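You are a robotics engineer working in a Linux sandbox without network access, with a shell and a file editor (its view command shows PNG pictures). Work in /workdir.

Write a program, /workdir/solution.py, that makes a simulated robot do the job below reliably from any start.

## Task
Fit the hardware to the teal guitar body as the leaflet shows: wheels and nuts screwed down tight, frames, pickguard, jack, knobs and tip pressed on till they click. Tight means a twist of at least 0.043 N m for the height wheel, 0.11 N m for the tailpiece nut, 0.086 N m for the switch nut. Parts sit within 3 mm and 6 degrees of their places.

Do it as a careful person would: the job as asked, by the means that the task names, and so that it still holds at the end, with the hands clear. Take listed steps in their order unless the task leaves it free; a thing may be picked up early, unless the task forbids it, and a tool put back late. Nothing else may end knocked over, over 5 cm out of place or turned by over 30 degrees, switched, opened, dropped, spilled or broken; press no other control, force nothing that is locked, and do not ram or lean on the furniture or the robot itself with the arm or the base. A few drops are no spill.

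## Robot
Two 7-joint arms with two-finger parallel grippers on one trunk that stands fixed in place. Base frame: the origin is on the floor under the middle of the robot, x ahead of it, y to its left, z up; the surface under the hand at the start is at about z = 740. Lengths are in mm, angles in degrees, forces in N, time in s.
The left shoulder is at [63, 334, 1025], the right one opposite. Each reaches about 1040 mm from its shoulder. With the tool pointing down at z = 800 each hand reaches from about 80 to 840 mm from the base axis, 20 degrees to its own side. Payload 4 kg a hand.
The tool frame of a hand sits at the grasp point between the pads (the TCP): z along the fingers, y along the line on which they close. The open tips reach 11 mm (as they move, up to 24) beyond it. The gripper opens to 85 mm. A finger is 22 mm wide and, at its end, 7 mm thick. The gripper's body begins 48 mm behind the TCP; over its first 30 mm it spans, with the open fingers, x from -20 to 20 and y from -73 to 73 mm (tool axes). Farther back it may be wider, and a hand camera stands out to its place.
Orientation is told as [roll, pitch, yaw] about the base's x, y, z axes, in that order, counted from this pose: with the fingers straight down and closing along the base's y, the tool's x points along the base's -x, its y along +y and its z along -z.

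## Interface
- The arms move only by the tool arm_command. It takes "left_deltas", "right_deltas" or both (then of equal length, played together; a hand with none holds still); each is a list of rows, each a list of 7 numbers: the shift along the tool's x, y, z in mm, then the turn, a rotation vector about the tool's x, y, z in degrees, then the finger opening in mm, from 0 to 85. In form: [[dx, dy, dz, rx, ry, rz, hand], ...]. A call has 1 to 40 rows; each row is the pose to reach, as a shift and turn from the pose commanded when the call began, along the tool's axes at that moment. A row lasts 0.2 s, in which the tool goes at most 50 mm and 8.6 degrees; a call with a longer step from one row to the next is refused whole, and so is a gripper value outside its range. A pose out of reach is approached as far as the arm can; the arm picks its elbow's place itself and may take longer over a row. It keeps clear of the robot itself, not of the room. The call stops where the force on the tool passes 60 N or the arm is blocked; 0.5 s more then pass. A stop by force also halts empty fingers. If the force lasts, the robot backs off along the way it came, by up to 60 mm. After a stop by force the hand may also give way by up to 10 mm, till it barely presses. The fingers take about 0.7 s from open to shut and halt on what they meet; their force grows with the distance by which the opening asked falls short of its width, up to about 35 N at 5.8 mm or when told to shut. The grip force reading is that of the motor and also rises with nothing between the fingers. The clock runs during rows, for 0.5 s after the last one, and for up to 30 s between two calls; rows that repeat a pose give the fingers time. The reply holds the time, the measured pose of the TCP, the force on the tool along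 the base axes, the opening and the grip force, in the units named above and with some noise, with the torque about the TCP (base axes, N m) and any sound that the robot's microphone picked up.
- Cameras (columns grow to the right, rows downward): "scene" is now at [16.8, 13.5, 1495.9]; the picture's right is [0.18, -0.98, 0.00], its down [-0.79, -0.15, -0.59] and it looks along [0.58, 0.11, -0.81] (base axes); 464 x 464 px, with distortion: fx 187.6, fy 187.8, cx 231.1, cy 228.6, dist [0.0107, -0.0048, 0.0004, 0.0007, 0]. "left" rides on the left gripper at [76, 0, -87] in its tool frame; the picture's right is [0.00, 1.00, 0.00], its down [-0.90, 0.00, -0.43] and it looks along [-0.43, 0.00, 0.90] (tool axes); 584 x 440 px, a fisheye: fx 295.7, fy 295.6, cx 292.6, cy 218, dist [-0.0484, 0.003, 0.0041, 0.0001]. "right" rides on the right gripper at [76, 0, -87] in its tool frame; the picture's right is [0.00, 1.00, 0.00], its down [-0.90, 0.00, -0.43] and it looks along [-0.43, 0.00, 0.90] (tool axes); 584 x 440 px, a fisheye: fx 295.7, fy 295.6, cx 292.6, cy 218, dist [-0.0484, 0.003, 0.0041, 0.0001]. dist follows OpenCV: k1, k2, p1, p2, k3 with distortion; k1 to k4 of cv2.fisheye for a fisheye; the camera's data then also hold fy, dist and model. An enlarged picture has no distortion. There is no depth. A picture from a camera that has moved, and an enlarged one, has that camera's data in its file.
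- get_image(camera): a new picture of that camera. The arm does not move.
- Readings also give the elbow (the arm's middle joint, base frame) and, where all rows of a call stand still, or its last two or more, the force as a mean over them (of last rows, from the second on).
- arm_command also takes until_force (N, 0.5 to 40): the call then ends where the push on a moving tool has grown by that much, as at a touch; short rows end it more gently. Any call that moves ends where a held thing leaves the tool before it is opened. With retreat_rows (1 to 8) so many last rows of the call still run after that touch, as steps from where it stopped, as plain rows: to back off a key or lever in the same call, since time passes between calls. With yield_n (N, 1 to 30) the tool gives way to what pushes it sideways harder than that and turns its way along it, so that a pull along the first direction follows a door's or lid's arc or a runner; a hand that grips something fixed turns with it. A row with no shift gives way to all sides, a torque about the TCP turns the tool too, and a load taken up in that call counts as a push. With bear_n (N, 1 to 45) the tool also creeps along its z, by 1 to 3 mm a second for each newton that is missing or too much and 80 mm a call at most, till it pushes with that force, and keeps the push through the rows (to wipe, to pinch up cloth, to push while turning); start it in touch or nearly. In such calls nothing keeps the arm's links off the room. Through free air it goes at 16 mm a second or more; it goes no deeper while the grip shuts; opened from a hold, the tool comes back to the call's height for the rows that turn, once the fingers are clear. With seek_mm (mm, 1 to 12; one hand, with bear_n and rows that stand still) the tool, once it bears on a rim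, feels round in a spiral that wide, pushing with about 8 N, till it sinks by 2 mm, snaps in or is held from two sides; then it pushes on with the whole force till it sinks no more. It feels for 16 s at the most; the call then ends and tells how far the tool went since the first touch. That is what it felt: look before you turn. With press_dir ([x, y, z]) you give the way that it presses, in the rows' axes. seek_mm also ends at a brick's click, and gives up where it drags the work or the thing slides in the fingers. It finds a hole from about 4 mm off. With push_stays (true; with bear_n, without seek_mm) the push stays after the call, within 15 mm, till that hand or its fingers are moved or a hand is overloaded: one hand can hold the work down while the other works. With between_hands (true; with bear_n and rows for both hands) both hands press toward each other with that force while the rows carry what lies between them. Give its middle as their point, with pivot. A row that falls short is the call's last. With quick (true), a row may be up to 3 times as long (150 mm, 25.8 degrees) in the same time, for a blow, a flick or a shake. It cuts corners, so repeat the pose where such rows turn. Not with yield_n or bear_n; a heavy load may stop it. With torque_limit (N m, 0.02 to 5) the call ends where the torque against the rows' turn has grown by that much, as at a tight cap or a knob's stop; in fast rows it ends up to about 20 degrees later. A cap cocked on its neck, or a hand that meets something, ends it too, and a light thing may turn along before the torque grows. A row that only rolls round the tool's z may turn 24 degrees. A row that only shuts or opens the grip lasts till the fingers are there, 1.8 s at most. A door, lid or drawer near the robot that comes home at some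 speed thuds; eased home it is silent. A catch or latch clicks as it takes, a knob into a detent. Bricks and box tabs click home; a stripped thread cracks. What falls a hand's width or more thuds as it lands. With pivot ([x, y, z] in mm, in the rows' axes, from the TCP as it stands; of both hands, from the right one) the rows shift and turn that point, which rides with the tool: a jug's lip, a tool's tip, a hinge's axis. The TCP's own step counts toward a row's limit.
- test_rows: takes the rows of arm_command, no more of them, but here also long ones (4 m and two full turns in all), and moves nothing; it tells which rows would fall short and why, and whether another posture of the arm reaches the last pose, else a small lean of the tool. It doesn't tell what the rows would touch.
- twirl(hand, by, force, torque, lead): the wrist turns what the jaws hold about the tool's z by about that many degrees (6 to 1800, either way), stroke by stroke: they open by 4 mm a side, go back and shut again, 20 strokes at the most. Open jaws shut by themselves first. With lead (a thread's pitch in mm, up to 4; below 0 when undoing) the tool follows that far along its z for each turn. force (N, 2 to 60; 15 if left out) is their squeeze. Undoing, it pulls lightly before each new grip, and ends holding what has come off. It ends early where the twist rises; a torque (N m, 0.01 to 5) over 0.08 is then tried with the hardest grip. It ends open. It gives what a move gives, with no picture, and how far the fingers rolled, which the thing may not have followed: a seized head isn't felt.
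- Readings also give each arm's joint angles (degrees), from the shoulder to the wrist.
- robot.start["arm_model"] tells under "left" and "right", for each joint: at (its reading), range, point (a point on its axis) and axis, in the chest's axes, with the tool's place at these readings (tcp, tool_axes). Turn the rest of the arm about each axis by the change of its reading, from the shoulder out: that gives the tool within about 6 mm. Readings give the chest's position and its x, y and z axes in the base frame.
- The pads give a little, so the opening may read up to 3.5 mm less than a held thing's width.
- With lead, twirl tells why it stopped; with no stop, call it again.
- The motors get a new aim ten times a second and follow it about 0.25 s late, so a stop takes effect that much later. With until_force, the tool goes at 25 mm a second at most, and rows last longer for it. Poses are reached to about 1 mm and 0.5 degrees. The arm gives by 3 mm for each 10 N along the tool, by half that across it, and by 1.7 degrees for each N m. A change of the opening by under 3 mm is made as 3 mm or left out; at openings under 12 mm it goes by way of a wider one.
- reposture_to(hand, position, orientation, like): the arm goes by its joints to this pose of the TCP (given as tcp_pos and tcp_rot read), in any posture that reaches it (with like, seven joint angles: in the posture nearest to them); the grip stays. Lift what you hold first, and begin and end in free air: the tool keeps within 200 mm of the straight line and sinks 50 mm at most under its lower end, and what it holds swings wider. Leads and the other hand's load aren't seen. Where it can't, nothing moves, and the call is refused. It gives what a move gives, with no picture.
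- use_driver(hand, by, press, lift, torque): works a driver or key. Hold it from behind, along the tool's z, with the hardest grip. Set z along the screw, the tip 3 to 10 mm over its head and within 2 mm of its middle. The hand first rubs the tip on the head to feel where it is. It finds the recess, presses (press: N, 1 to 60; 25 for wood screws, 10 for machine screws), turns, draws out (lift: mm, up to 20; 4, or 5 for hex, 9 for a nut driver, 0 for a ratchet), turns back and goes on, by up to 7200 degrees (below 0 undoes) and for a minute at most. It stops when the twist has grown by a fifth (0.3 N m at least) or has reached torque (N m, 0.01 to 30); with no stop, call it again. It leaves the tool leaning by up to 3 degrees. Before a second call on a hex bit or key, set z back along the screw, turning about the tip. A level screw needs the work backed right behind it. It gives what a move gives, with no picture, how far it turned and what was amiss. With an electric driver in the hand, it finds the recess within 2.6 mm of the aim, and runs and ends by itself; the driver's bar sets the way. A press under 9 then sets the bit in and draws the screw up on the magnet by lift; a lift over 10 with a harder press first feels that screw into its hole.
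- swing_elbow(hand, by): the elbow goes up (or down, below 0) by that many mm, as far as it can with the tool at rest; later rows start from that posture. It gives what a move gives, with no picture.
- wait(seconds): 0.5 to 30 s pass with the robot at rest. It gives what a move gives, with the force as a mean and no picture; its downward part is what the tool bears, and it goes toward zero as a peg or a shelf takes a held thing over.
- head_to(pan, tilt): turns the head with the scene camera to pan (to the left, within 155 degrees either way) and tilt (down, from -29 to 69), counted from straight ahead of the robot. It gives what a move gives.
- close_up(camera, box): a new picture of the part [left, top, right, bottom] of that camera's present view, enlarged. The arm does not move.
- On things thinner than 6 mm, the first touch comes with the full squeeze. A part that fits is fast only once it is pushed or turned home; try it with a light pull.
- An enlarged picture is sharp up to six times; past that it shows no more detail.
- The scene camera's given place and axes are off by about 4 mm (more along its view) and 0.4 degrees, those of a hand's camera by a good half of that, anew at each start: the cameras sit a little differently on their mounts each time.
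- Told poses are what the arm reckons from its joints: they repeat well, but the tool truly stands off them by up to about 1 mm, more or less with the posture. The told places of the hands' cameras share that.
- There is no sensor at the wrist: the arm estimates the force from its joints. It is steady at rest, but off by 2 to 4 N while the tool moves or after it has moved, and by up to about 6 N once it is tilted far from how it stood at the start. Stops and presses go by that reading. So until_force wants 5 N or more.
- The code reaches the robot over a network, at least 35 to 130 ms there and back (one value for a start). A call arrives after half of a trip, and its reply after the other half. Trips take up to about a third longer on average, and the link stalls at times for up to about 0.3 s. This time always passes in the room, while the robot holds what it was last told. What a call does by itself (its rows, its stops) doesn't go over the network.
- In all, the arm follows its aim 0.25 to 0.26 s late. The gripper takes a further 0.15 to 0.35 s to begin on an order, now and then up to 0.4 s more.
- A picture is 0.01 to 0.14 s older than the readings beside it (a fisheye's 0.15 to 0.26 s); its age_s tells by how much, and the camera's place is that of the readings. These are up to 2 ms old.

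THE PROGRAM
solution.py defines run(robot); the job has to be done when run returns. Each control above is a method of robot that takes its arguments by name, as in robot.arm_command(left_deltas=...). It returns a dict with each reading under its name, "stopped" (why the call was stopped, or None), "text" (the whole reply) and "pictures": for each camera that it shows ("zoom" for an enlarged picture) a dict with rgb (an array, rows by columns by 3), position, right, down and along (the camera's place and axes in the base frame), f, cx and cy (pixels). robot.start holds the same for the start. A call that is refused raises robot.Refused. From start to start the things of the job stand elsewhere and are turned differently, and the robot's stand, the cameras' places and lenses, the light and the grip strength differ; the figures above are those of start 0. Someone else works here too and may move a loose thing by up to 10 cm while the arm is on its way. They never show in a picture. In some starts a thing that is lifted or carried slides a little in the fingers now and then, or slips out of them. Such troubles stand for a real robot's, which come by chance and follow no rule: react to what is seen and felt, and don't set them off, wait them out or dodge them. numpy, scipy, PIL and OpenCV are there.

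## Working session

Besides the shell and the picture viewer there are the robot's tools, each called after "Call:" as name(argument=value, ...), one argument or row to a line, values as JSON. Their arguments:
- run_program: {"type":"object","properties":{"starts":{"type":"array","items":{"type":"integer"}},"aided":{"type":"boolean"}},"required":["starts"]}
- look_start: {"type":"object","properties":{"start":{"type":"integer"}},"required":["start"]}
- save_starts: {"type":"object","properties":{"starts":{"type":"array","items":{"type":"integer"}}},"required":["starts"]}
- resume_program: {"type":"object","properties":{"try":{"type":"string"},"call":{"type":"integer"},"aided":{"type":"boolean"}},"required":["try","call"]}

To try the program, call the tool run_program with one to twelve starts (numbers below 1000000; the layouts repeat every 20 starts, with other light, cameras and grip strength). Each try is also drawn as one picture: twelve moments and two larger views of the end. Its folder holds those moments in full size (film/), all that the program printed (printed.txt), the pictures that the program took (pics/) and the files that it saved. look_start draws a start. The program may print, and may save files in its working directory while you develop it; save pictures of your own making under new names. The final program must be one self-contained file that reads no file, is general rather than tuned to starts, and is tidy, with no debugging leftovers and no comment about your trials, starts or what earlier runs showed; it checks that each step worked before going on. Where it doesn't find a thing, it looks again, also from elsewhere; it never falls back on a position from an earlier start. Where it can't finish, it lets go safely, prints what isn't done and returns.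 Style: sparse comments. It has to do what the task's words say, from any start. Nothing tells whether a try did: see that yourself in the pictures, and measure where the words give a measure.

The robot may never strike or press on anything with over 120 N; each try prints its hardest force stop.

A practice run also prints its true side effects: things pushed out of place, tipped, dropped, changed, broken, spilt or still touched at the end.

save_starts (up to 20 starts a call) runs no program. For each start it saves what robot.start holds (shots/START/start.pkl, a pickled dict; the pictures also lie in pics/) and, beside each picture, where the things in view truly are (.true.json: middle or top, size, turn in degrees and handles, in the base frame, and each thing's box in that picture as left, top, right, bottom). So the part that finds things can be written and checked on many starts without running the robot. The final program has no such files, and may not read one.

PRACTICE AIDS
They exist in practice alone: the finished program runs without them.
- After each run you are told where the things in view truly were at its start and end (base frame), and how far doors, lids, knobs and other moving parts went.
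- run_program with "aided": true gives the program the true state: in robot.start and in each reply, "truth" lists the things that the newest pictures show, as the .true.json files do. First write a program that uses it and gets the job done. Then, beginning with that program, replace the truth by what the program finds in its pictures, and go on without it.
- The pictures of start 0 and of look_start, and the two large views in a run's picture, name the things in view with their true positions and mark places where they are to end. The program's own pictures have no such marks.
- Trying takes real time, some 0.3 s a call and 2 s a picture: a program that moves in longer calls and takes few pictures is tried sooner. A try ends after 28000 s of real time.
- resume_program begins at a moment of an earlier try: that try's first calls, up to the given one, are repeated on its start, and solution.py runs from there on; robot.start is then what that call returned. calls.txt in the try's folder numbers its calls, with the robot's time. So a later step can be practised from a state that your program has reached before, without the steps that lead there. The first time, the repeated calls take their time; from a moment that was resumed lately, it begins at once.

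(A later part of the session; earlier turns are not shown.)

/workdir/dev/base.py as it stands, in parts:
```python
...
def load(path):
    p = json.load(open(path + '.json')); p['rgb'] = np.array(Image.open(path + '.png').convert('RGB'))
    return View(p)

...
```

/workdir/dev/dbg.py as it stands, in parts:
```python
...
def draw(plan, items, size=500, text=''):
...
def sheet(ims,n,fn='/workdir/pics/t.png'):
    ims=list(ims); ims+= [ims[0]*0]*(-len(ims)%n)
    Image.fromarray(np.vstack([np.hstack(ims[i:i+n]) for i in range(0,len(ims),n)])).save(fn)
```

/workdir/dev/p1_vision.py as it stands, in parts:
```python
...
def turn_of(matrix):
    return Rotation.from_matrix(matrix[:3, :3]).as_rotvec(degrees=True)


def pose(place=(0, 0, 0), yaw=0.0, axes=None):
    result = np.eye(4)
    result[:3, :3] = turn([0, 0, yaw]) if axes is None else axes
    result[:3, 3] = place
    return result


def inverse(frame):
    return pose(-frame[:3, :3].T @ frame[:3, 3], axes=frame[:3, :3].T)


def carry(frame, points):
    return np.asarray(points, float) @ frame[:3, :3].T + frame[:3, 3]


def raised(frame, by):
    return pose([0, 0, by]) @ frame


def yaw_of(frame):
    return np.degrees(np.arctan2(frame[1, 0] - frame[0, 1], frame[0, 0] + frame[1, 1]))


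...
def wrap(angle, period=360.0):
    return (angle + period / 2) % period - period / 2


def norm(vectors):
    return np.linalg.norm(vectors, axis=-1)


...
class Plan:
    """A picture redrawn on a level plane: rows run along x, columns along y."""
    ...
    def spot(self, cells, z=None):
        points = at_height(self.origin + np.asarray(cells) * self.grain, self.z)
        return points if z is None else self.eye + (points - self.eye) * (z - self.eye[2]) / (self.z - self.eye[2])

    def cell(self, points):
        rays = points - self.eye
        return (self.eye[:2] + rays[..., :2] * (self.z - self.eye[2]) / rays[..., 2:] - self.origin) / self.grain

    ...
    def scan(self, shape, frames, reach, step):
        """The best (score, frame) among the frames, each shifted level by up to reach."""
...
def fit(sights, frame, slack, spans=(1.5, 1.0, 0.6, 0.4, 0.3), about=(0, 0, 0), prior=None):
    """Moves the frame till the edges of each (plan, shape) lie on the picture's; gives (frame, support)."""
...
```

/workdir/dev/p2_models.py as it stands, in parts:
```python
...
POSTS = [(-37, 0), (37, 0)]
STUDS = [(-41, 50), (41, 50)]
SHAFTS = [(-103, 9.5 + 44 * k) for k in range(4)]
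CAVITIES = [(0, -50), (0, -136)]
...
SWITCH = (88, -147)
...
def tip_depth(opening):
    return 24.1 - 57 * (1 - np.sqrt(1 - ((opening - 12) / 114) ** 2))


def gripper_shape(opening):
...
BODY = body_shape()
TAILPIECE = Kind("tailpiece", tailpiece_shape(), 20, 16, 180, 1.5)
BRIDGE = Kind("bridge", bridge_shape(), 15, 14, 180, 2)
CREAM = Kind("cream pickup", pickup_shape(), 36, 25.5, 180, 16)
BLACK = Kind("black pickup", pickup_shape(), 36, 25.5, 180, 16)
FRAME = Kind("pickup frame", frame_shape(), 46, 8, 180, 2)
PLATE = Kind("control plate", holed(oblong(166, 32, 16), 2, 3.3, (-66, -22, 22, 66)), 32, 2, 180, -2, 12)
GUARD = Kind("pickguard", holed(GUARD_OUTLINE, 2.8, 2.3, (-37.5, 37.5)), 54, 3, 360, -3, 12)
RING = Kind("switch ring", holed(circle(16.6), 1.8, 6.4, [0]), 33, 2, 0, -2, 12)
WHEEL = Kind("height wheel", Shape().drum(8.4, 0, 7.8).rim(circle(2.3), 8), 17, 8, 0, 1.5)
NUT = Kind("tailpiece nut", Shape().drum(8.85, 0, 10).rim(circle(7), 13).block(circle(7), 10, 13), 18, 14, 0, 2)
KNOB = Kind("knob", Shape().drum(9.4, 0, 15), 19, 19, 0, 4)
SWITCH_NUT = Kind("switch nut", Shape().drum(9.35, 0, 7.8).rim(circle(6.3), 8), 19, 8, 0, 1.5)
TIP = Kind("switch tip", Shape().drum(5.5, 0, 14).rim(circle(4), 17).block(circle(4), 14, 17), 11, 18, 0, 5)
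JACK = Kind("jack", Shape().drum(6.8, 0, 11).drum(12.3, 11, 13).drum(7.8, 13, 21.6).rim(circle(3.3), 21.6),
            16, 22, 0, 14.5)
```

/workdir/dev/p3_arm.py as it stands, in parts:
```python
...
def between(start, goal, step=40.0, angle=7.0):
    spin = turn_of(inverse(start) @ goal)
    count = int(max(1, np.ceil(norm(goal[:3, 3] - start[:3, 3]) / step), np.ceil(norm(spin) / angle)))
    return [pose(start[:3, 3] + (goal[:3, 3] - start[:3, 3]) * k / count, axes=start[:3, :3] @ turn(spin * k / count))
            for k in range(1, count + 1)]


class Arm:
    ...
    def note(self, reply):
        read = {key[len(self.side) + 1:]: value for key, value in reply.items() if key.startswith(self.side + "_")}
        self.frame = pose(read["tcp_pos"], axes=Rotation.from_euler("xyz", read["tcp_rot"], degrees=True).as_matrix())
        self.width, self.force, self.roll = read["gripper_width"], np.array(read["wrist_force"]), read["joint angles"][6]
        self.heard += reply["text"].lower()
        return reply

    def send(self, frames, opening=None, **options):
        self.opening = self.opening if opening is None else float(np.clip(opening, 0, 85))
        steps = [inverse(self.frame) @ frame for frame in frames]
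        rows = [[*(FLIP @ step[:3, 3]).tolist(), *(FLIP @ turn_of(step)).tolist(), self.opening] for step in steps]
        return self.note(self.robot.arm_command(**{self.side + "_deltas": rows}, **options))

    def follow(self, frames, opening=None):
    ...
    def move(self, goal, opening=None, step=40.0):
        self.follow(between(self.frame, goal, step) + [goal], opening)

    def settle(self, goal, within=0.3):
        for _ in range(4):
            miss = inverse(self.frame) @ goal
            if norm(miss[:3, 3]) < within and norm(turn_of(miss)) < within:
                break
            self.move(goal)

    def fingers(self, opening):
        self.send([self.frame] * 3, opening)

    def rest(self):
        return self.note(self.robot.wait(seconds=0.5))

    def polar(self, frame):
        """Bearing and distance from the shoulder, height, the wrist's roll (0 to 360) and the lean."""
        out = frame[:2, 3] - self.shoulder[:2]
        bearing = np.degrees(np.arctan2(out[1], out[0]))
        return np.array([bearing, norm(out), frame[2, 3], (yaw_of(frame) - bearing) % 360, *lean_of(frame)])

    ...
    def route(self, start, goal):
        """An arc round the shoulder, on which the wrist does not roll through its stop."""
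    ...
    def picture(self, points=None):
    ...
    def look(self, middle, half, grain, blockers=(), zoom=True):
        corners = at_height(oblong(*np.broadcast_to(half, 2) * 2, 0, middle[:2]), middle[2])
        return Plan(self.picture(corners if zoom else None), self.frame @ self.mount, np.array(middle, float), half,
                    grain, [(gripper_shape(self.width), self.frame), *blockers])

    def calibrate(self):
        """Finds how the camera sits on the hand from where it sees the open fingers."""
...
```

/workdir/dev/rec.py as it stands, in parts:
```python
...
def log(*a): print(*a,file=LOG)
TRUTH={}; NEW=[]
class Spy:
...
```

```bash
cd /workdir/dev; cat rec.py dbg.py e4.py t.py
```

```text
import pickle, time, os
np.set_printoptions(suppress=True,linewidth=200,precision=2)
LOG=open('log.txt','w',buffering=1)
def log(*a): print(*a,file=LOG)
TRUTH={}; NEW=[]
class Spy:
    def __init__(s,robot): s._r=robot; s.start=robot.start; s.Refused=robot.Refused; s.n=0; s._see(robot.start)
    def _see(s,r):
        if r.get('truth'):
            NEW[:]=r['truth']
            for t in r['truth']:
                if 'centre' in t: TRUTH[t['name'],tuple(t['centre'])]=(s.n,t)
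    def __getattr__(s,name):
        def call(**kw):
            s.n+=1
            r=getattr(s._r,name)(**kw); s._see(r)
            k=kw.get('hand') or ('left' if 'left_deltas' in kw else 'right' if 'right_deltas' in kw else getattr(s,'__dict__').get('k','left')); s.k=k
            if k+'_tcp_pos' in r:
                extra=[l for l in r['text'].split('\n') if not l.startswith(('t:','left_','right_','chest','head')) and 'joints allow' not in l]
                opts={a:(f'{len(b)}r w{b[-1][6]:.0f}' if a.endswith('deltas') else b) for a,b in kw.items() if a!='hand'}
                log(f"  #{s.n} {r['t']} {k[0]}",name if name!='arm_command' else '',*[f'{b}' if a.endswith('deltas') else f'{a}={b}' for a,b in opts.items()],'>',*r[k+'_tcp_pos'],'|',*r[k+'_tcp_rot'],'F',*r[k+'_wrist_force'],'Mz',r[k+'_moment'][2],'w',r[k+'_gripper_width'],r[k+'_grip_force'],'q7',r[k+'_joint angles'][6],*extra)
            return r
        return call
def pack(p):
    return {**p,'rgb':cv2.imencode('.png',p['rgb'])[1]}
import pickle, sys, glob, os, json
from PIL import Image
np.set_printoptions(suppress=True,linewidth=200,precision=2)
def draw(plan, items, size=500, text=''):
    k=size/max(plan.rgb.shape[:2]); im=cv2.resize(plan.rgb,None,fx=k,fy=k,interpolation=cv2.INTER_CUBIC)
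    for n,(shape,frame) in enumerate(items):
        P,T=plan.edges(shape,frame)
        for c in (plan.cell(carry(frame,P))+0.5)*k-0.5:
            cv2.circle(im,(int(c[1]*16),int(c[0]*16)),12,[(255,0,255),(0,255,0),(0,100,255)][n%3],-1,cv2.LINE_AA,4)
    im=np.ascontiguousarray(im[::-1,::-1]); o=np.zeros((size,size,3),np.uint8); o[:im.shape[0],:im.shape[1]]=im[:size,:size]
    cv2.putText(o,text,(3,14),0,0.45,(0,0,0),3); cv2.putText(o,text,(3,14),0,0.45,(255,255,0),1)
    return o
def sheet(ims,n,fn='/workdir/pics/t.png'):
    ims=list(ims); ims+= [ims[0]*0]*(-len(ims)%n)
    Image.fromarray(np.vstack([np.hstack(ims[i:i+n]) for i in range(0,len(ims),n)])).save(fn)
def vantage(arm,C,h,betas=(8,),tilts=(0,6,12,18,24,30,-6,-12),far=False):
    best=None
    for t in tilts:
        for b in betas:
            for yaw in range(0,360,10):
                R=attitude(yaw,arm.outward(C)*t); d=R@[np.sin(np.radians(b)),0,-np.cos(np.radians(b))]
                eye=np.array(C)+d*h/d[2]; f=pose(eye-R@arm.mount[:3,3],axes=R)
                if not arm.reaches(f,5) or max(eye[0]+40,f[0,3]+60)>BX+270+0.25*(f[2,3]-740): continue
                c=np.degrees(np.arccos(-d[2]))+0.03*abs(arm.polar(f)[3]-arm.polar(arm.frame)[3])+0.2*abs(t)+(0.3*abs(wrap(yaw,180)) if far else 0)
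                if best is None or c<best[0]: best=(c,f)
    arm.follow(arm.route(arm.frame,best[1])+[best[1]])
def run(robot):
    global BX
    robot=Spy(robot); out=dict(survey=[],close=[],cal=[])
    L,R=Arm(robot,'left'),Arm(robot,'right')
    robot.head_to(pan=150,tilt=-20); robot.get_image(camera='scene')
    B=pickle.load(open('/workdir/dev/bodies.pkl','rb'))[int(os.getcwd().split('start')[-1])%20]; BX=B[0,3]; BY=B[1,3]
    def park(a):
        f=pose([150,a.sign*780,950],a.sign*30); a.follow(a.route(a.frame,f)); a.picture()
    def shot(a,C,half):
        p=a.picture(None if half is None else at_height(oblong(*np.broadcast_to(half,2)*2,0,C[:2]),C[2]))
        return dict(pic=pack(p),frame=a.frame,mount=a.mount,C=np.array(C,float),half=half,side=a.side,n=robot.n,truth=list(NEW))
    park(L)
    for a,ys in ((R,(0,-350)),(L,(400,))):
        for y in ys:
            for x in (-85,215):
                C=[BX+x,BY+y,740]; vantage(a,C,340,far=True)
                if x<0 and y==ys[0]:
                    m=a.mount; ok=a.calibrate(); d=a.mount@inverse(m); log('cal',ok,d[:3,3],turn_of(d)); m=a.mount
                elif x<0 or a is L:
                    m=a.mount; ok=a.calibrate(); d=a.mount@inverse(m); log('recal',ok,d[:3,3],turn_of(d))
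                out['survey'].append([shot(a,C,None)]+[shot(a,[C[0]+i*80,C[1]+j*100,740],(90,110)) for i in(-1,1) for j in(-1,1)])
                if y==0 and x>0:
                    lf=[t for n,t in TRUTH.values() if t['name']=='guitar leaflet']
                    f=pose([BX+60,BY+30,960],axes=attitude(0,(55,0))); back=a.frame; a.move(f); out['leaflet']=shot(a,[BX+320,BY+50,870],None); out['leaflet2']=pack(robot.close_up(camera='right',box=[150,50,434,334])['pictures']['zoom']); a.move(back)
        names=('cream pickup','black pickup','pickup frame','switch ring','output jack','switch nut','switch tip','pickguard') if a is R else ('guitar bridge','tailpiece','control plate','height wheel','tailpiece nut','gold dome knob')
        todo=[t for n,t in TRUTH.values() if t['name'] in names]
        while todo:
            t=min(todo,key=lambda t:norm(a.frame[:3,3]-t['centre'])); todo.remove(t)
            vantage(a,t['centre'],200,betas=(0,8,16))
            out['close'].append({**shot(a,t['centre'],max(t['size'][:2])/2+18),'t':t})
        park(a)
    out['truth']=TRUTH
    pickle.dump(out,open('out.pkl','wb'))
for f in ('p1_vision','p2_models','dbg'): exec(open(f+'.py').read())
def teal(plan):
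    return (plan.tone[...,1]<-0.25)&plan.valid
def spot_body(plan):
    mask=np.float32(teal(plan))-0.25; best=(-1e9,)
    for yaw in range(-180,180,5):
        half=int(260/plan.grain); st=np.zeros((2*half+1,)*2,np.float32)
        cv2.fillPoly(st,[np.int32(carry(pose(yaw=yaw),at_height(OUTLINE,0))[:,1::-1]/plan.grain+half+.5)],1)
        m=cv2.filter2D(mask,-1,st,borderType=cv2.BORDER_CONSTANT)/st.sum()
        if m.max()>best[0]: best=(m.max(),pose(plan.spot(np.unravel_index(m.argmax(),m.shape)),yaw))
    return best
T=pickle.load(open('truth0.pkl','rb')); Bs={}; rel={}; near=[]
for s in range(20):
    d=pickle.load(open(f'../shots/{s}/start.pkl','rb')); p=d['pictures']['right']
    sc,fr=spot_body(Plan(p,told_camera(p),[550,0,787],450,5))
    pl=Plan(p,told_camera(p),fr[:3,3],280,1)
    sh=body_shape().rim(OUTLINE,-1.5)
    s2,f2=pl.scan(sh,[fr@pose(yaw=a) for a in range(-10,11,1)],30,2)
    f3,su=fit([(pl,sh)],f2,[5,5,0,0,0,3],spans=(4,2,2))
    Bs[s]=f3; print(s,round(sc,2),fr[:2,3],round(s2,2),f3[:2,3],yaw_of(f3).round(1),round(su,2), 'jack-L',norm(carry(f3,[75,128,0])[:2]-[60,330]).round(),'sw-R',norm(carry(f3,[88,-147,0])[:2]-[60,-330]).round(),'cav-R',norm(carry(f3,[0,-50,0])[:2]-[60,-330]).round(),'post-L',norm(carry(f3,[37,0,0])[:2]-[60,330]).round())
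    for t in T[s]:
        rel.setdefault(t['name'],[]).append(carry(inverse(f3),t['centre'])[:2]); c=np.array(t['centre']); near.append((min(norm(c[:2]-[60,330]),norm(c[:2]-[60,-330])).round(),s,t['name']))
pickle.dump(Bs,open('bodies.pkl','wb'))
print(sorted(near)[:5])
im=np.full((700,1200,3),255,np.uint8)
f=lambda p:(int(650-p[1]),int(420-p[0]))
cv2.polylines(im,[np.array([f(p) for p in OUTLINE])],True,(0,128,128))
for i,(n,l) in enumerate(rel.items()):
    col=tuple(int(c) for c in cv2.cvtColor(np.uint8([[[i*17,255,200]]]),cv2.COLOR_HSV2RGB)[0,0]); cv2.putText(im,n,(5,15+15*i),0,.5,col)
    for p in l: cv2.circle(im,f(p),4,col,-1)
a=np.vstack(list(rel.values())); print(a.min(0),a.max(0))
Image.fromarray(im).save('../pics/t.png')
```

```bash
cd /workdir/dev; cp t.py bodyfind.py; cat > t.py <<'EOF'
for f in ('p1_vision','p2_models','dbg'): exec(open(f+'.py').read())
ims=[]
for s in range(4):
    o=pickle.load(open(f'../runs/009_start{s}/out.pkl','rb'))
    ims.append(cv2.imdecode(o['leaflet2']['rgb'],1))
    print([ (t['centre'],t['size'],t.get('turn')) for n,t in o['truth'].values() if 'leaflet' in t['name']])
    print([t for n,t in o['truth'].values() if 'leaflet' in t['name']][:1])
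sheet(ims,2)
EOF
python t.py
```

```text
[([956.0, 150.0, 873.0], [420.0, 193.0, 265.0], None)]
[{'name': 'guitar leaflet', 'centre': [956.0, 150.0, 873.0], 'size': [420.0, 193.0, 265.0], 'yaw': -87.0, 'tilt': 0, 'foot_top_z': [740.0, 1005.0]}]
[([860.0, 171.0, 873.0], [420.0, 193.0, 265.0], None)]
[{'name': 'guitar leaflet', 'centre': [860.0, 171.0, 873.0], 'size': [420.0, 193.0, 265.0], 'yaw': -85.0, 'tilt': 0, 'foot_top_z': [740.0, 1005.0]}]
[([829.0, 170.0, 873.0], [420.0, 193.0, 265.0], None)]
[{'name': 'guitar leaflet', 'centre': [829.0, 170.0, 873.0], 'size': [420.0, 193.0, 265.0], 'yaw': -99.0, 'tilt': 0, 'foot_top_z': [740.0, 1005.0]}]
[([755.0, 48.0, 873.0], [420.0, 193.0, 265.0], None)]
[{'name': 'guitar leaflet', 'centre': [755.0, 48.0, 873.0], 'size': [420.0, 193.0, 265.0], 'yaw': -89.0, 'tilt': 0, 'foot_top_z': [740.0, 1005.0]}]
```

View /workdir/pics/t.png

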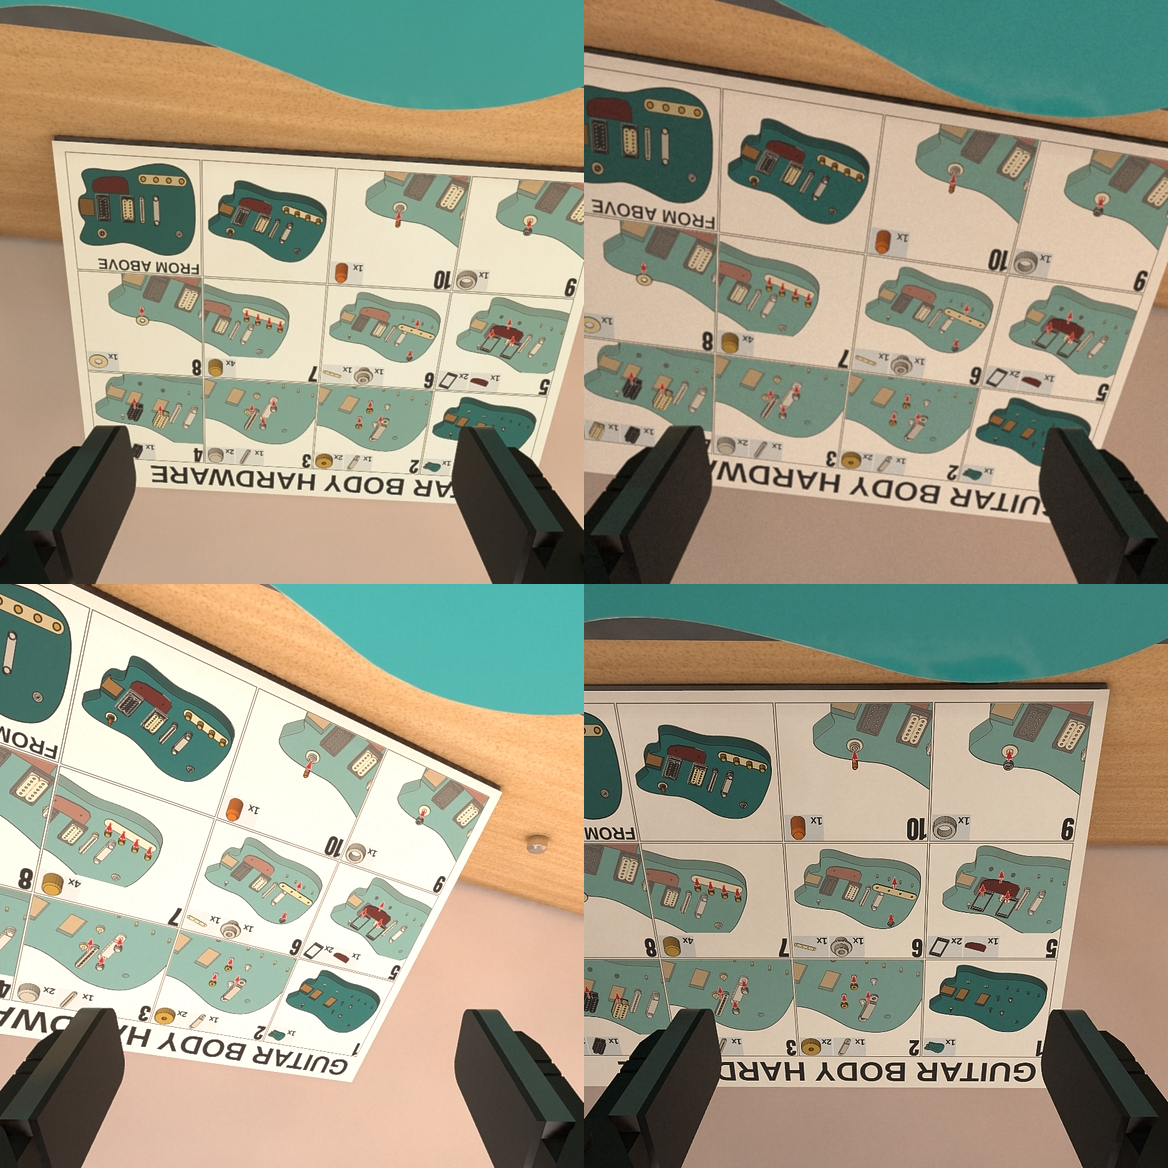

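```bash
cd /workdir/dev; cat > t.py <<'EOF'
for f in ('p1_vision','p2_models','dbg'): exec(open(f+'.py').read())
ims=[]
Bs=pickle.load(open('bodies.pkl','rb'))
un=lambda p:{**p,'rgb':cv2.imdecode(p['rgb'],1)}
for s in range(4):
    o=pickle.load(open(f'../runs/009_start{s}/out.pkl','rb'))
    C=Bs[s][:3,3]+[80,60,-47]; best=None
    print(Bs[s][:2,3])
    for st in o['survey']:
        d=st[0]; pl=Plan(un(d['pic']),d['frame']@d['mount'],C,np.array([420,840]),2,[(gripper_shape(85),d['frame'])])
        P=pl.spot(np.moveaxis(np.mgrid[:420,:840],0,-1)); cost=norm(P-pl.eye)+1e4*~pl.valid
        m=np.zeros((420,840),np.uint8)
        for b in gripper_shape(85).blocks[:6]:
            cv2.fillConvexPoly(m,cv2.convexHull(np.int32(pl.cell(carry(d['frame'],b[2]))[:,::-1])),1)
        cost+=1e3*m
        if best is None: best,im=cost,pl.rgb.copy()
        else: k=cost<best; im[k]=pl.rgb[k]; best=np.minimum(best,cost)
    ims.append(im[::-1,::-1])
sheet(ims,2)
EOF
python t.py
```

```text
[598.8   78.93]
[549.8  132.18]
[497.49 181.36]
[448.35  82.32]
```

View /workdir/pics/t.png

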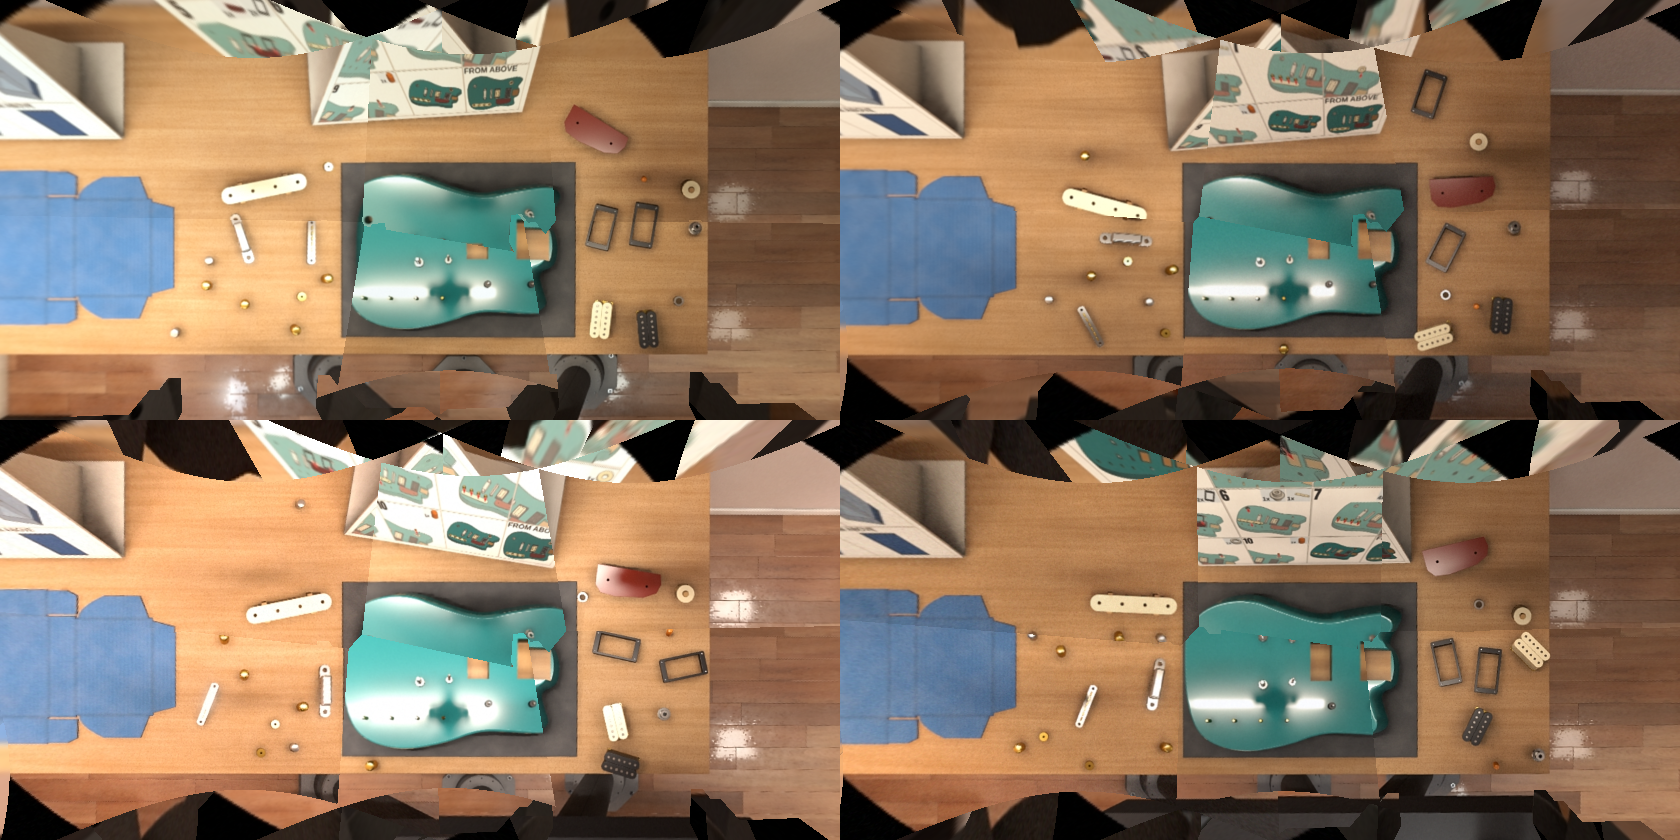

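```bash
cd /workdir/dev; cat > t.py <<'EOF'
for f in ('p1_vision','p2_models','dbg'): exec(open(f+'.py').read())
T=pickle.load(open('truth0.pkl','rb')); Bs=pickle.load(open('bodies.pkl','rb'))
for s in range(20):
    o=[]
    for t in T[s]:
        c=np.array(t['centre']); sh=min(([60,330],[60,-330]),key=lambda q:norm(c[:2]-q)); d=norm(c[:2]-sh)
        b=np.degrees(np.arctan2(*(c[:2]-sh)[::-1])); y=t['yaw']+(0 if t['name'] in('control plate','pickguard') else 90)
        if d>705 or d<280: o.append(f"{t['name']} {d:.0f} a{wrap(y-b,180):.0f} rel{(c[:2]-Bs[s][:2,3]).round()}")
    print(s,len(T[s]),Bs[s][:2,3].round(),'; '.join(o))
o=pickle.load(open('../runs/007_start0/out.pkl','rb')); print(type(o), len(o)); 
print([ (k if isinstance(k,str) else type(k)) for k in o][:30])
EOF
python t.py; cat e2.py | head -40
```

```text
0 16 [599.  79.] height wheel 705 a1 rel[166. 244.]
1 16 [550. 132.] switch ring 710 a-44 rel[ 215. -377.]; pickup frame 818 a-32 rel[ 308. -280.]; gold dome knob 709 a72 rel[188. 407.]
2 16 [497. 181.] tailpiece nut 781 a30 rel[329. 300.]; gold dome knob 247 a78 rel[-190.  152.]
3 16 [448.  82.] black pickup 279 a-35 rel[-111. -375.]; height wheel 250 a-29 rel[-190.  401.]; gold dome knob 235 a31 rel[-153.  251.]
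4 16 [494. 131.] pickup frame 768 a9 rel[ 327. -355.]
5 16 [497. 132.] tailpiece nut 713 a-8 rel[248. 395.]
6 16 [597. -21.] height wheel 735 a-77 rel[191. 251.]
7 16 [599.  29.] pickup frame 791 a-74 rel[ 250. -414.]
8 16 [550.  32.] control plate 719 a89 rel[228. 261.]
9 16 [493. 132.] 
10 16 [550.  27.] 
11 16 [596. 129.] pickup frame 775 a6 rel[ 234. -374.]; tailpiece nut 751 a-57 rel[215. 193.]; gold dome knob 733 a-56 rel[189. 309.]
12 16 [498. 130.] cream pickup 270 a-66 rel[-168. -445.]; pickup frame 731 a-67 rel[ 286. -357.]
13 16 [547.  78.] height wheel 786 a75 rel[290. 368.]
14 16 [498. -20.] 
15 16 [546. -18.] pickup frame 781 a-85 rel[ 295. -303.]
16 16 [547.  80.] tailpiece nut 742 a51 rel[255. 266.]
17 16 [500.  33.] height wheel 275 a10 rel[-169.  249.]; gold dome knob 256 a26 rel[-201.  206.]
18 16 [545.  31.] pickup frame 793 a9 rel[ 307. -397.]
19 16 [546. 186.] 
<class 'dict'> 43
['bridge_top', 'truth', 'bridge_side', 'tail_top', 'tail_side', 'plate_top', 'plate_side', 'wheel_top', 'wheel_side', 'nut_top', 'nut_side', 'knob_top', 'knob_side', 'hole_top', 'hole_side', 'tstud_top', 'tstud_side', 'bpost_top', 'bpost_side', 'pot_top', 'pot_side', 'cream_top', 'cream_side', 'black_top', 'black_side', 'frame_top', 'frame_side', 'ring_top', 'ring_side', 'jack_top']
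def run(robot):
    L, Rr = Hand(robot,'left'), Hand(robot,'right')
    out={}
    robot.head_to(pan=150,tilt=-20); robot.get_image(camera='scene')
    def shot(H,name,P,half):
        try:
            v=H.zoom(P,half); out[name]=H.last['pictures']['zoom']
            for t in H.last['truth']: out.setdefault('truth',{})[(t['name'],tuple(t.get('centre',[0])))]=t
        except robot.Refused as e: print(name,e)
    def top(H,name,P,half,h=90,dy=1,dx=60):
        H.go([min(P[0]+dx,765),P[1],P[2]+h], attitude(0)); H.show(name)
        shot(H,name+'_top',P,half)
        H.go([min(P[0]+20,740),P[1]+dy*130,P[2]+h], attitude(0))
        H.go([min(P[0]+20,740),P[1]+dy*130,P[2]+45], attitude(0)); H.show(name)
        shot(H,name+'_side',P,half)
        H.go(H.p+[0,0,50], attitude(0))
    lp={'bridge':([613,358,750],55),'tail':([621,493,750],60),'plate':([723,450,750],90),'wheel':([505,376,746],18),'nut':([576,557,750],18),'knob':([491,487,750],18)}
    rp={'cream':([462,-229,755],50),'black':([444,-316,755],50),'frame':([642,-227,745],55),'ring':([721,-400,750],28),'jack':([637,-408,750],22),'snut':([497,-380,745],18),'tip':([740,-311,748],18),'guard':([822,-222,752],75)}
    bl={'hole':([677,213,785],18),'tstud':([559,137,785],20),'bpost':([563,85,785],20),'pot':([496,180,785],35)}
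    br={'cav':([600,32,785],60),'sw':([691,-65,785],22),'gstud':([521,-60,785],18)}
    for n,(P,h) in lp.items(): top(L,n,P,h)
    Rr.go([500,-250,950], attitude(0))
    for n,(P,h) in bl.items(): top(L,n,P,h)
    L.go([560,400,950], attitude(0)); L.go([100,800,950], attitude(60)); robot.get_image(camera='left')
    for n,(P,h) in rp.items():
        top(Rr,n,P,h,dy=-1)
    r=robot.get_image(camera='right'); print(r['truth'])
    for n,(P,h) in br.items(): top(Rr,n,P,h,dy=-1)
    r=robot.get_image(camera='right'); print(r['truth'])
    pickle.dump(out,open('out.pkl','wb'))
    print(' '*4000)
```

```bash
cd /workdir/dev; cat > t.py <<'EOF'
for f in ('p1_vision','p2_models','dbg'): exec(open(f+'.py').read())
o=pickle.load(open('../runs/007_start0/out.pkl','rb')); print(list(o)[30:])
ims=[cv2.resize(np.rot90(o[k]['rgb'],r),(400,400)) for k,r in (('tail_side',-1),('nut_side',-1),('knob_side',-1),('wheel_side',-1),('jack_side',1),('tip_side',1),('snut_side',1),('tstud_side',-1),('bpost_side',-1),('sw_side',1),('cav_side',1),('frame_side',1))]
sheet(ims,4)
EOF
python t.py
```

```text
['jack_side', 'snut_top', 'snut_side', 'tip_top', 'tip_side', 'guard_top', 'guard_side', 'cav_top', 'cav_side', 'sw_top', 'sw_side', 'gstud_top', 'gstud_side']
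```

View /workdir/pics/t.png

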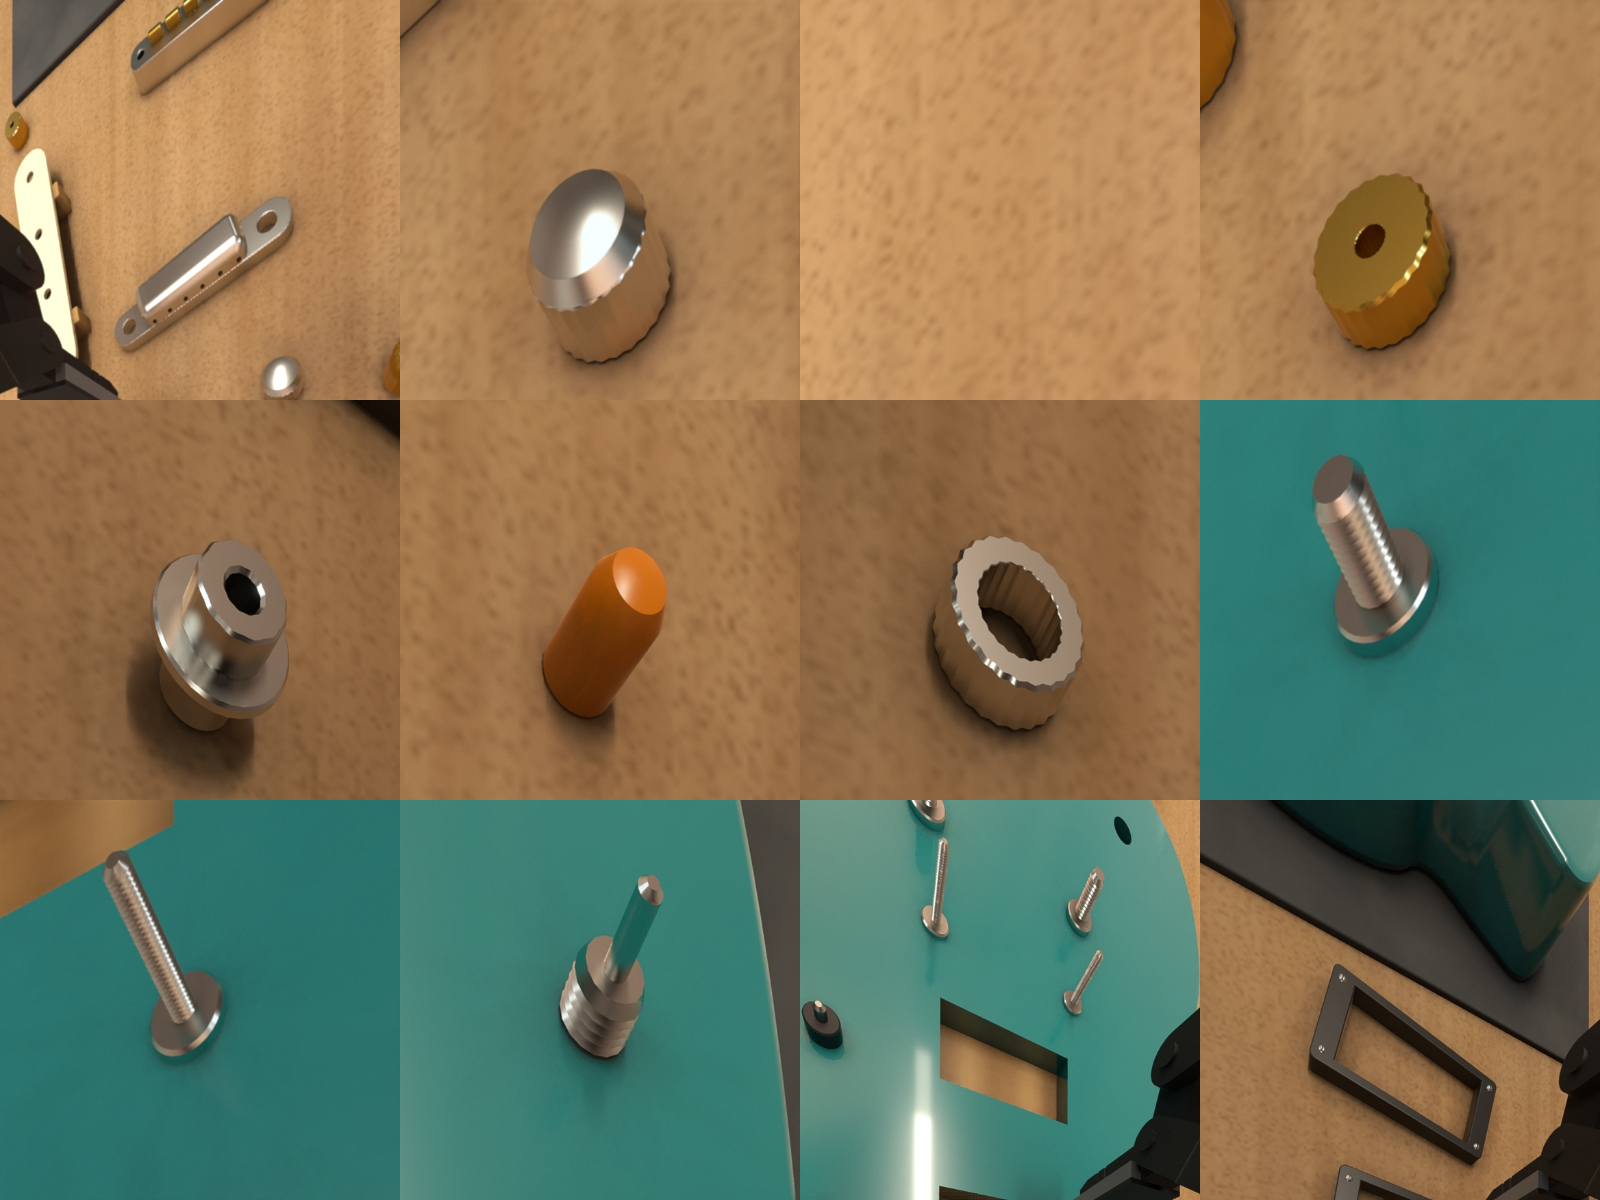

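```bash
cd /workdir/dev
cat > e5.py <<'EOF'
NAMES={'tailpiece':TAILPIECE,'guitar bridge':BRIDGE,'cream pickup':CREAM,'black pickup':BLACK,'pickup frame':FRAME,'control plate':PLATE,'pickguard':GUARD,'switch ring':RING,'height wheel':WHEEL,'tailpiece nut':NUT,'gold dome knob':KNOB,'switch nut':SWITCH_NUT,'switch tip':TIP,'output jack':JACK}
def from_truth(t):
    k=NAMES[t['name']]; y=t['yaw']+{PLATE:0,GUARD:180}.get(k,90)
    return pose([*t['centre'][:2],740+k.rest],y)
exec(open('/workdir/dev/dbg.py').read())
IMS=[]; DATA=[]
def snap(plan,items,text):
    IMS.append(draw(plan,items,400,text)); sheet(IMS[(len(IMS)-1)//12*12:],4,f'sheet{(len(IMS)-1)//12}.png')
def go(a,goal,opening=None):
    top=max(885,goal[2,3]); up=raised(a.frame,max(0,885-a.frame[2,3])); over=raised(goal,top-goal[2,3])
    a.follow(between(a.frame,up)+a.route(up,over)+between(over,goal)+[goal],opening)
def rel(f): return f'{f[:3,3]} {turn_of(f)}'
def grain(k): return max(0.1,(k.radius+12)/260)
def pick(a,k,fr):
    yaws=[yaw_of(fr),yaw_of(fr)+180] if k.period else [0,90,-90]
    def hand(fr,y): return pose(fr[:3,3]+[0,0,k.grip+tip_depth(k.width)],y)
    y=min(yaws,key=lambda y:abs(a.polar(hand(fr,y))[3]-180)); dy=y-yaw_of(fr)
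    go(a,raised(hand(fr,y),75),k.width+14); a.rest()
    pl=a.look(fr[:3,3]+[0,0,k.height/2],k.radius+14,grain(k))
    sc,f=pl.scan(k.shape,[fr@pose(yaw=d) for d in ((-3,-1.5,0,1.5,3) if k.period else (0,))],8,0.5)
    f,su=fit([(pl,k.shape)],f,[3,3,0.3,0,0,3*bool(k.period)])
    log('PICK',k.name,round(sc,2),round(su,2),rel(inverse(fr)@f)); snap(pl,[(k.shape,f)],k.name+' pick')
    g=hand(f,yaw_of(f)+dy); a.move(raised(g,8),step=25); a.move(g); a.settle(g)
    a.fingers(0); held=inverse(a.frame)@f
    a.move(raised(a.frame,60),step=20)
    held[1,3]=0
    return inhand(a,k,held)
def inhand(a,k,held):
    f=a.frame@held
    pl=a.look(f[:3,3]+[0,0,k.height/2],np.array([k.radius+10,k.radius+10]),grain(k))
    f2,su=fit([(pl,k.shape)],f,[2,2,0.7,2,2,3*bool(k.period)],about=(0,0,k.height/2))
    h=inverse(a.frame)@f2; log('HELD',k.name,round(su,2),rel(held),'->',rel(h)); snap(pl,[(k.shape,f2)],k.name+' held')
    return h
def body(a,at,blockers=()):
    global B
    pl=a.look(carry(B,[*at,5]),110,0.3,blockers)
    sc,f=pl.scan(BODY,[B@pose(yaw=d) for d in (-1,0,1)],5,0.6)
    f,su=fit([(pl,BODY)],f,[3,3,1.5,0.3,0.3,1],about=(*at,0))
    log('BODY',round(sc,2),round(su,2),rel(f),carry(f,[*at,0])); snap(pl,[(BODY,f)],'body'); B=f
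def foot(a,held,at,tag):
    f=inverse(B@pose([*at,0]))@a.frame@held; log('FOOT',tag,f[:3,3]); return f[2,3]
def place(a,k,held,at,yaw,top,seat,hy=None):
    def hand(z,y): return B@pose([*at,z],y)@inverse(held)
    ys=[yaw+d for d in range(0,360,k.period)] if k.period else [yaw_of(held)+(hy or 0)]
    y=min(ys,key=lambda y:abs(a.polar(hand(0,y))[3]-180))
    go(a,hand(55,y)); a.rest()
    body(a,at,[(k.shape,a.frame@held)])
    a.move(hand(top+3,y),step=15); a.settle(hand(top+3,y),0.2)
    a.send(between(a.frame,hand(seat-3,y),1.5),until_force=7); foot(a,held,at,'touch')
def bear(a,n,held,at,**kw):
    a.send([a.frame]*8,bear_n=n,**kw); foot(a,held,at,f'bear{n}')
def leave(a,k,at):
    a.fingers(k.width+8); a.move(raised(a.frame,50),step=15); a.rest()
    pl=a.look(carry(B,[*at,8]),k.radius+20,grain(k)); snap(pl,[],k.name+' done')
    log('TRUTH',[(t['name'],carry(inverse(B),t['centre']).round(1).tolist(),t['foot_top_z'],t['tilt'],t['yaw']) for t in NEW if t['name'] in NAMES and norm(carry(inverse(B),t['centre'])[:2]-at)<30])
def twirl(a,held,at,**kw):
    a.note(a.robot.twirl(hand=a.side,**kw)); foot(a,held,at,'twirl')
def run(robot):
    global B
    robot=Spy(robot); s=int(os.getcwd().split('start')[-1])
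    L,R=Arm(robot,'left'),Arm(robot,'right')
    robot.head_to(pan=150,tilt=-20); robot.get_image(camera='scene')
    B=pickle.load(open('/workdir/dev/bodies.pkl','rb'))[s%20]
    def park(a): go(a,pose([150,a.sign*780,950],a.sign*30)); a.picture()
    def setup(a):
        go(a,pose([B[0,3]+80,B[1,3]+a.sign*380,960])); log('cal',a.calibrate()); a.picture()
    used=[]
    def get(a,name):
        t=[t for n,t in TRUTH.values() if t['name']==name and t['centre'][2]<765 and not any(norm(np.subtract(t['centre'],u))<15 for u in used)][0]; used.append(t['centre'])
        return pick(a,NAMES[name],from_truth(t))
    if s//20==0:
        park(R); setup(L); a=L
        at=(0,50); h=get(a,'tailpiece'); place(a,TAILPIECE,h,at,0,19,3); bear(a,8,h,at); leave(a,TAILPIECE,at)
        at=STUDS[0]; NUT.grip=6; h=get(a,'tailpiece nut'); place(a,NUT,h,at,0,19,8); bear(a,6,h,at)
        twirl(a,h,at,by=180,lead=1.25,torque=0.14,force=20); leave(a,NUT,at)
    if s//20==1:
        park(R); setup(L); a=L
        at=POSTS[0]; h=get(a,'height wheel'); place(a,WHEEL,h,at,0,25,2); bear(a,6,h,at)
        twirl(a,h,at,by=360,lead=0.7,torque=0.06);twirl(a,h,at,by=720,lead=0.7,torque=0.06); leave(a,WHEEL,at)
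        at=(-103,75.5); h=get(a,'control plate'); place(a,PLATE,h,at,90,14,2); leave(a,PLATE,at)
        at=SHAFTS[0]; h=get(a,'gold dome knob'); place(a,KNOB,h,at,0,14,2,hy=-90); bear(a,12,h,at); bear(a,28,h,at); leave(a,KNOB,at)
    if s//20==2:
        park(L); setup(R); a=R
        at=CAVITIES[0]; h=get(a,'cream pickup'); place(a,CREAM,h,at,0,0,-15); leave(a,CREAM,at)
        h=get(a,'pickup frame'); place(a,FRAME,h,at,0,13,0); bear(a,12,h,at); bear(a,28,h,at); leave(a,FRAME,at)
        at=(-78,-104.5); h=get(a,'pickguard'); place(a,GUARD,h,at,90,11,6); bear(a,12,h,at); bear(a,28,h,at); leave(a,GUARD,at)
    if s//20==3:
        park(L); setup(R); a=R; at=SWITCH
        h=get(a,'switch ring'); place(a,RING,h,at,0,24,2); leave(a,RING,at)
        h=get(a,'switch nut'); place(a,SWITCH_NUT,h,at,0,24,2); bear(a,6,h,at)
        twirl(a,h,at,by=360,lead=1,torque=0.11);twirl(a,h,at,by=720,lead=1,torque=0.11); leave(a,SWITCH_NUT,at)
        h=get(a,'switch tip'); place(a,TIP,h,at,0,24,10); bear(a,12,h,at); bear(a,28,h,at); leave(a,TIP,at)
EOF
cat p1_vision.py p2_models.py p3_arm.py rec.py e5.py > ../solution.py
```

```text
(no output)
```

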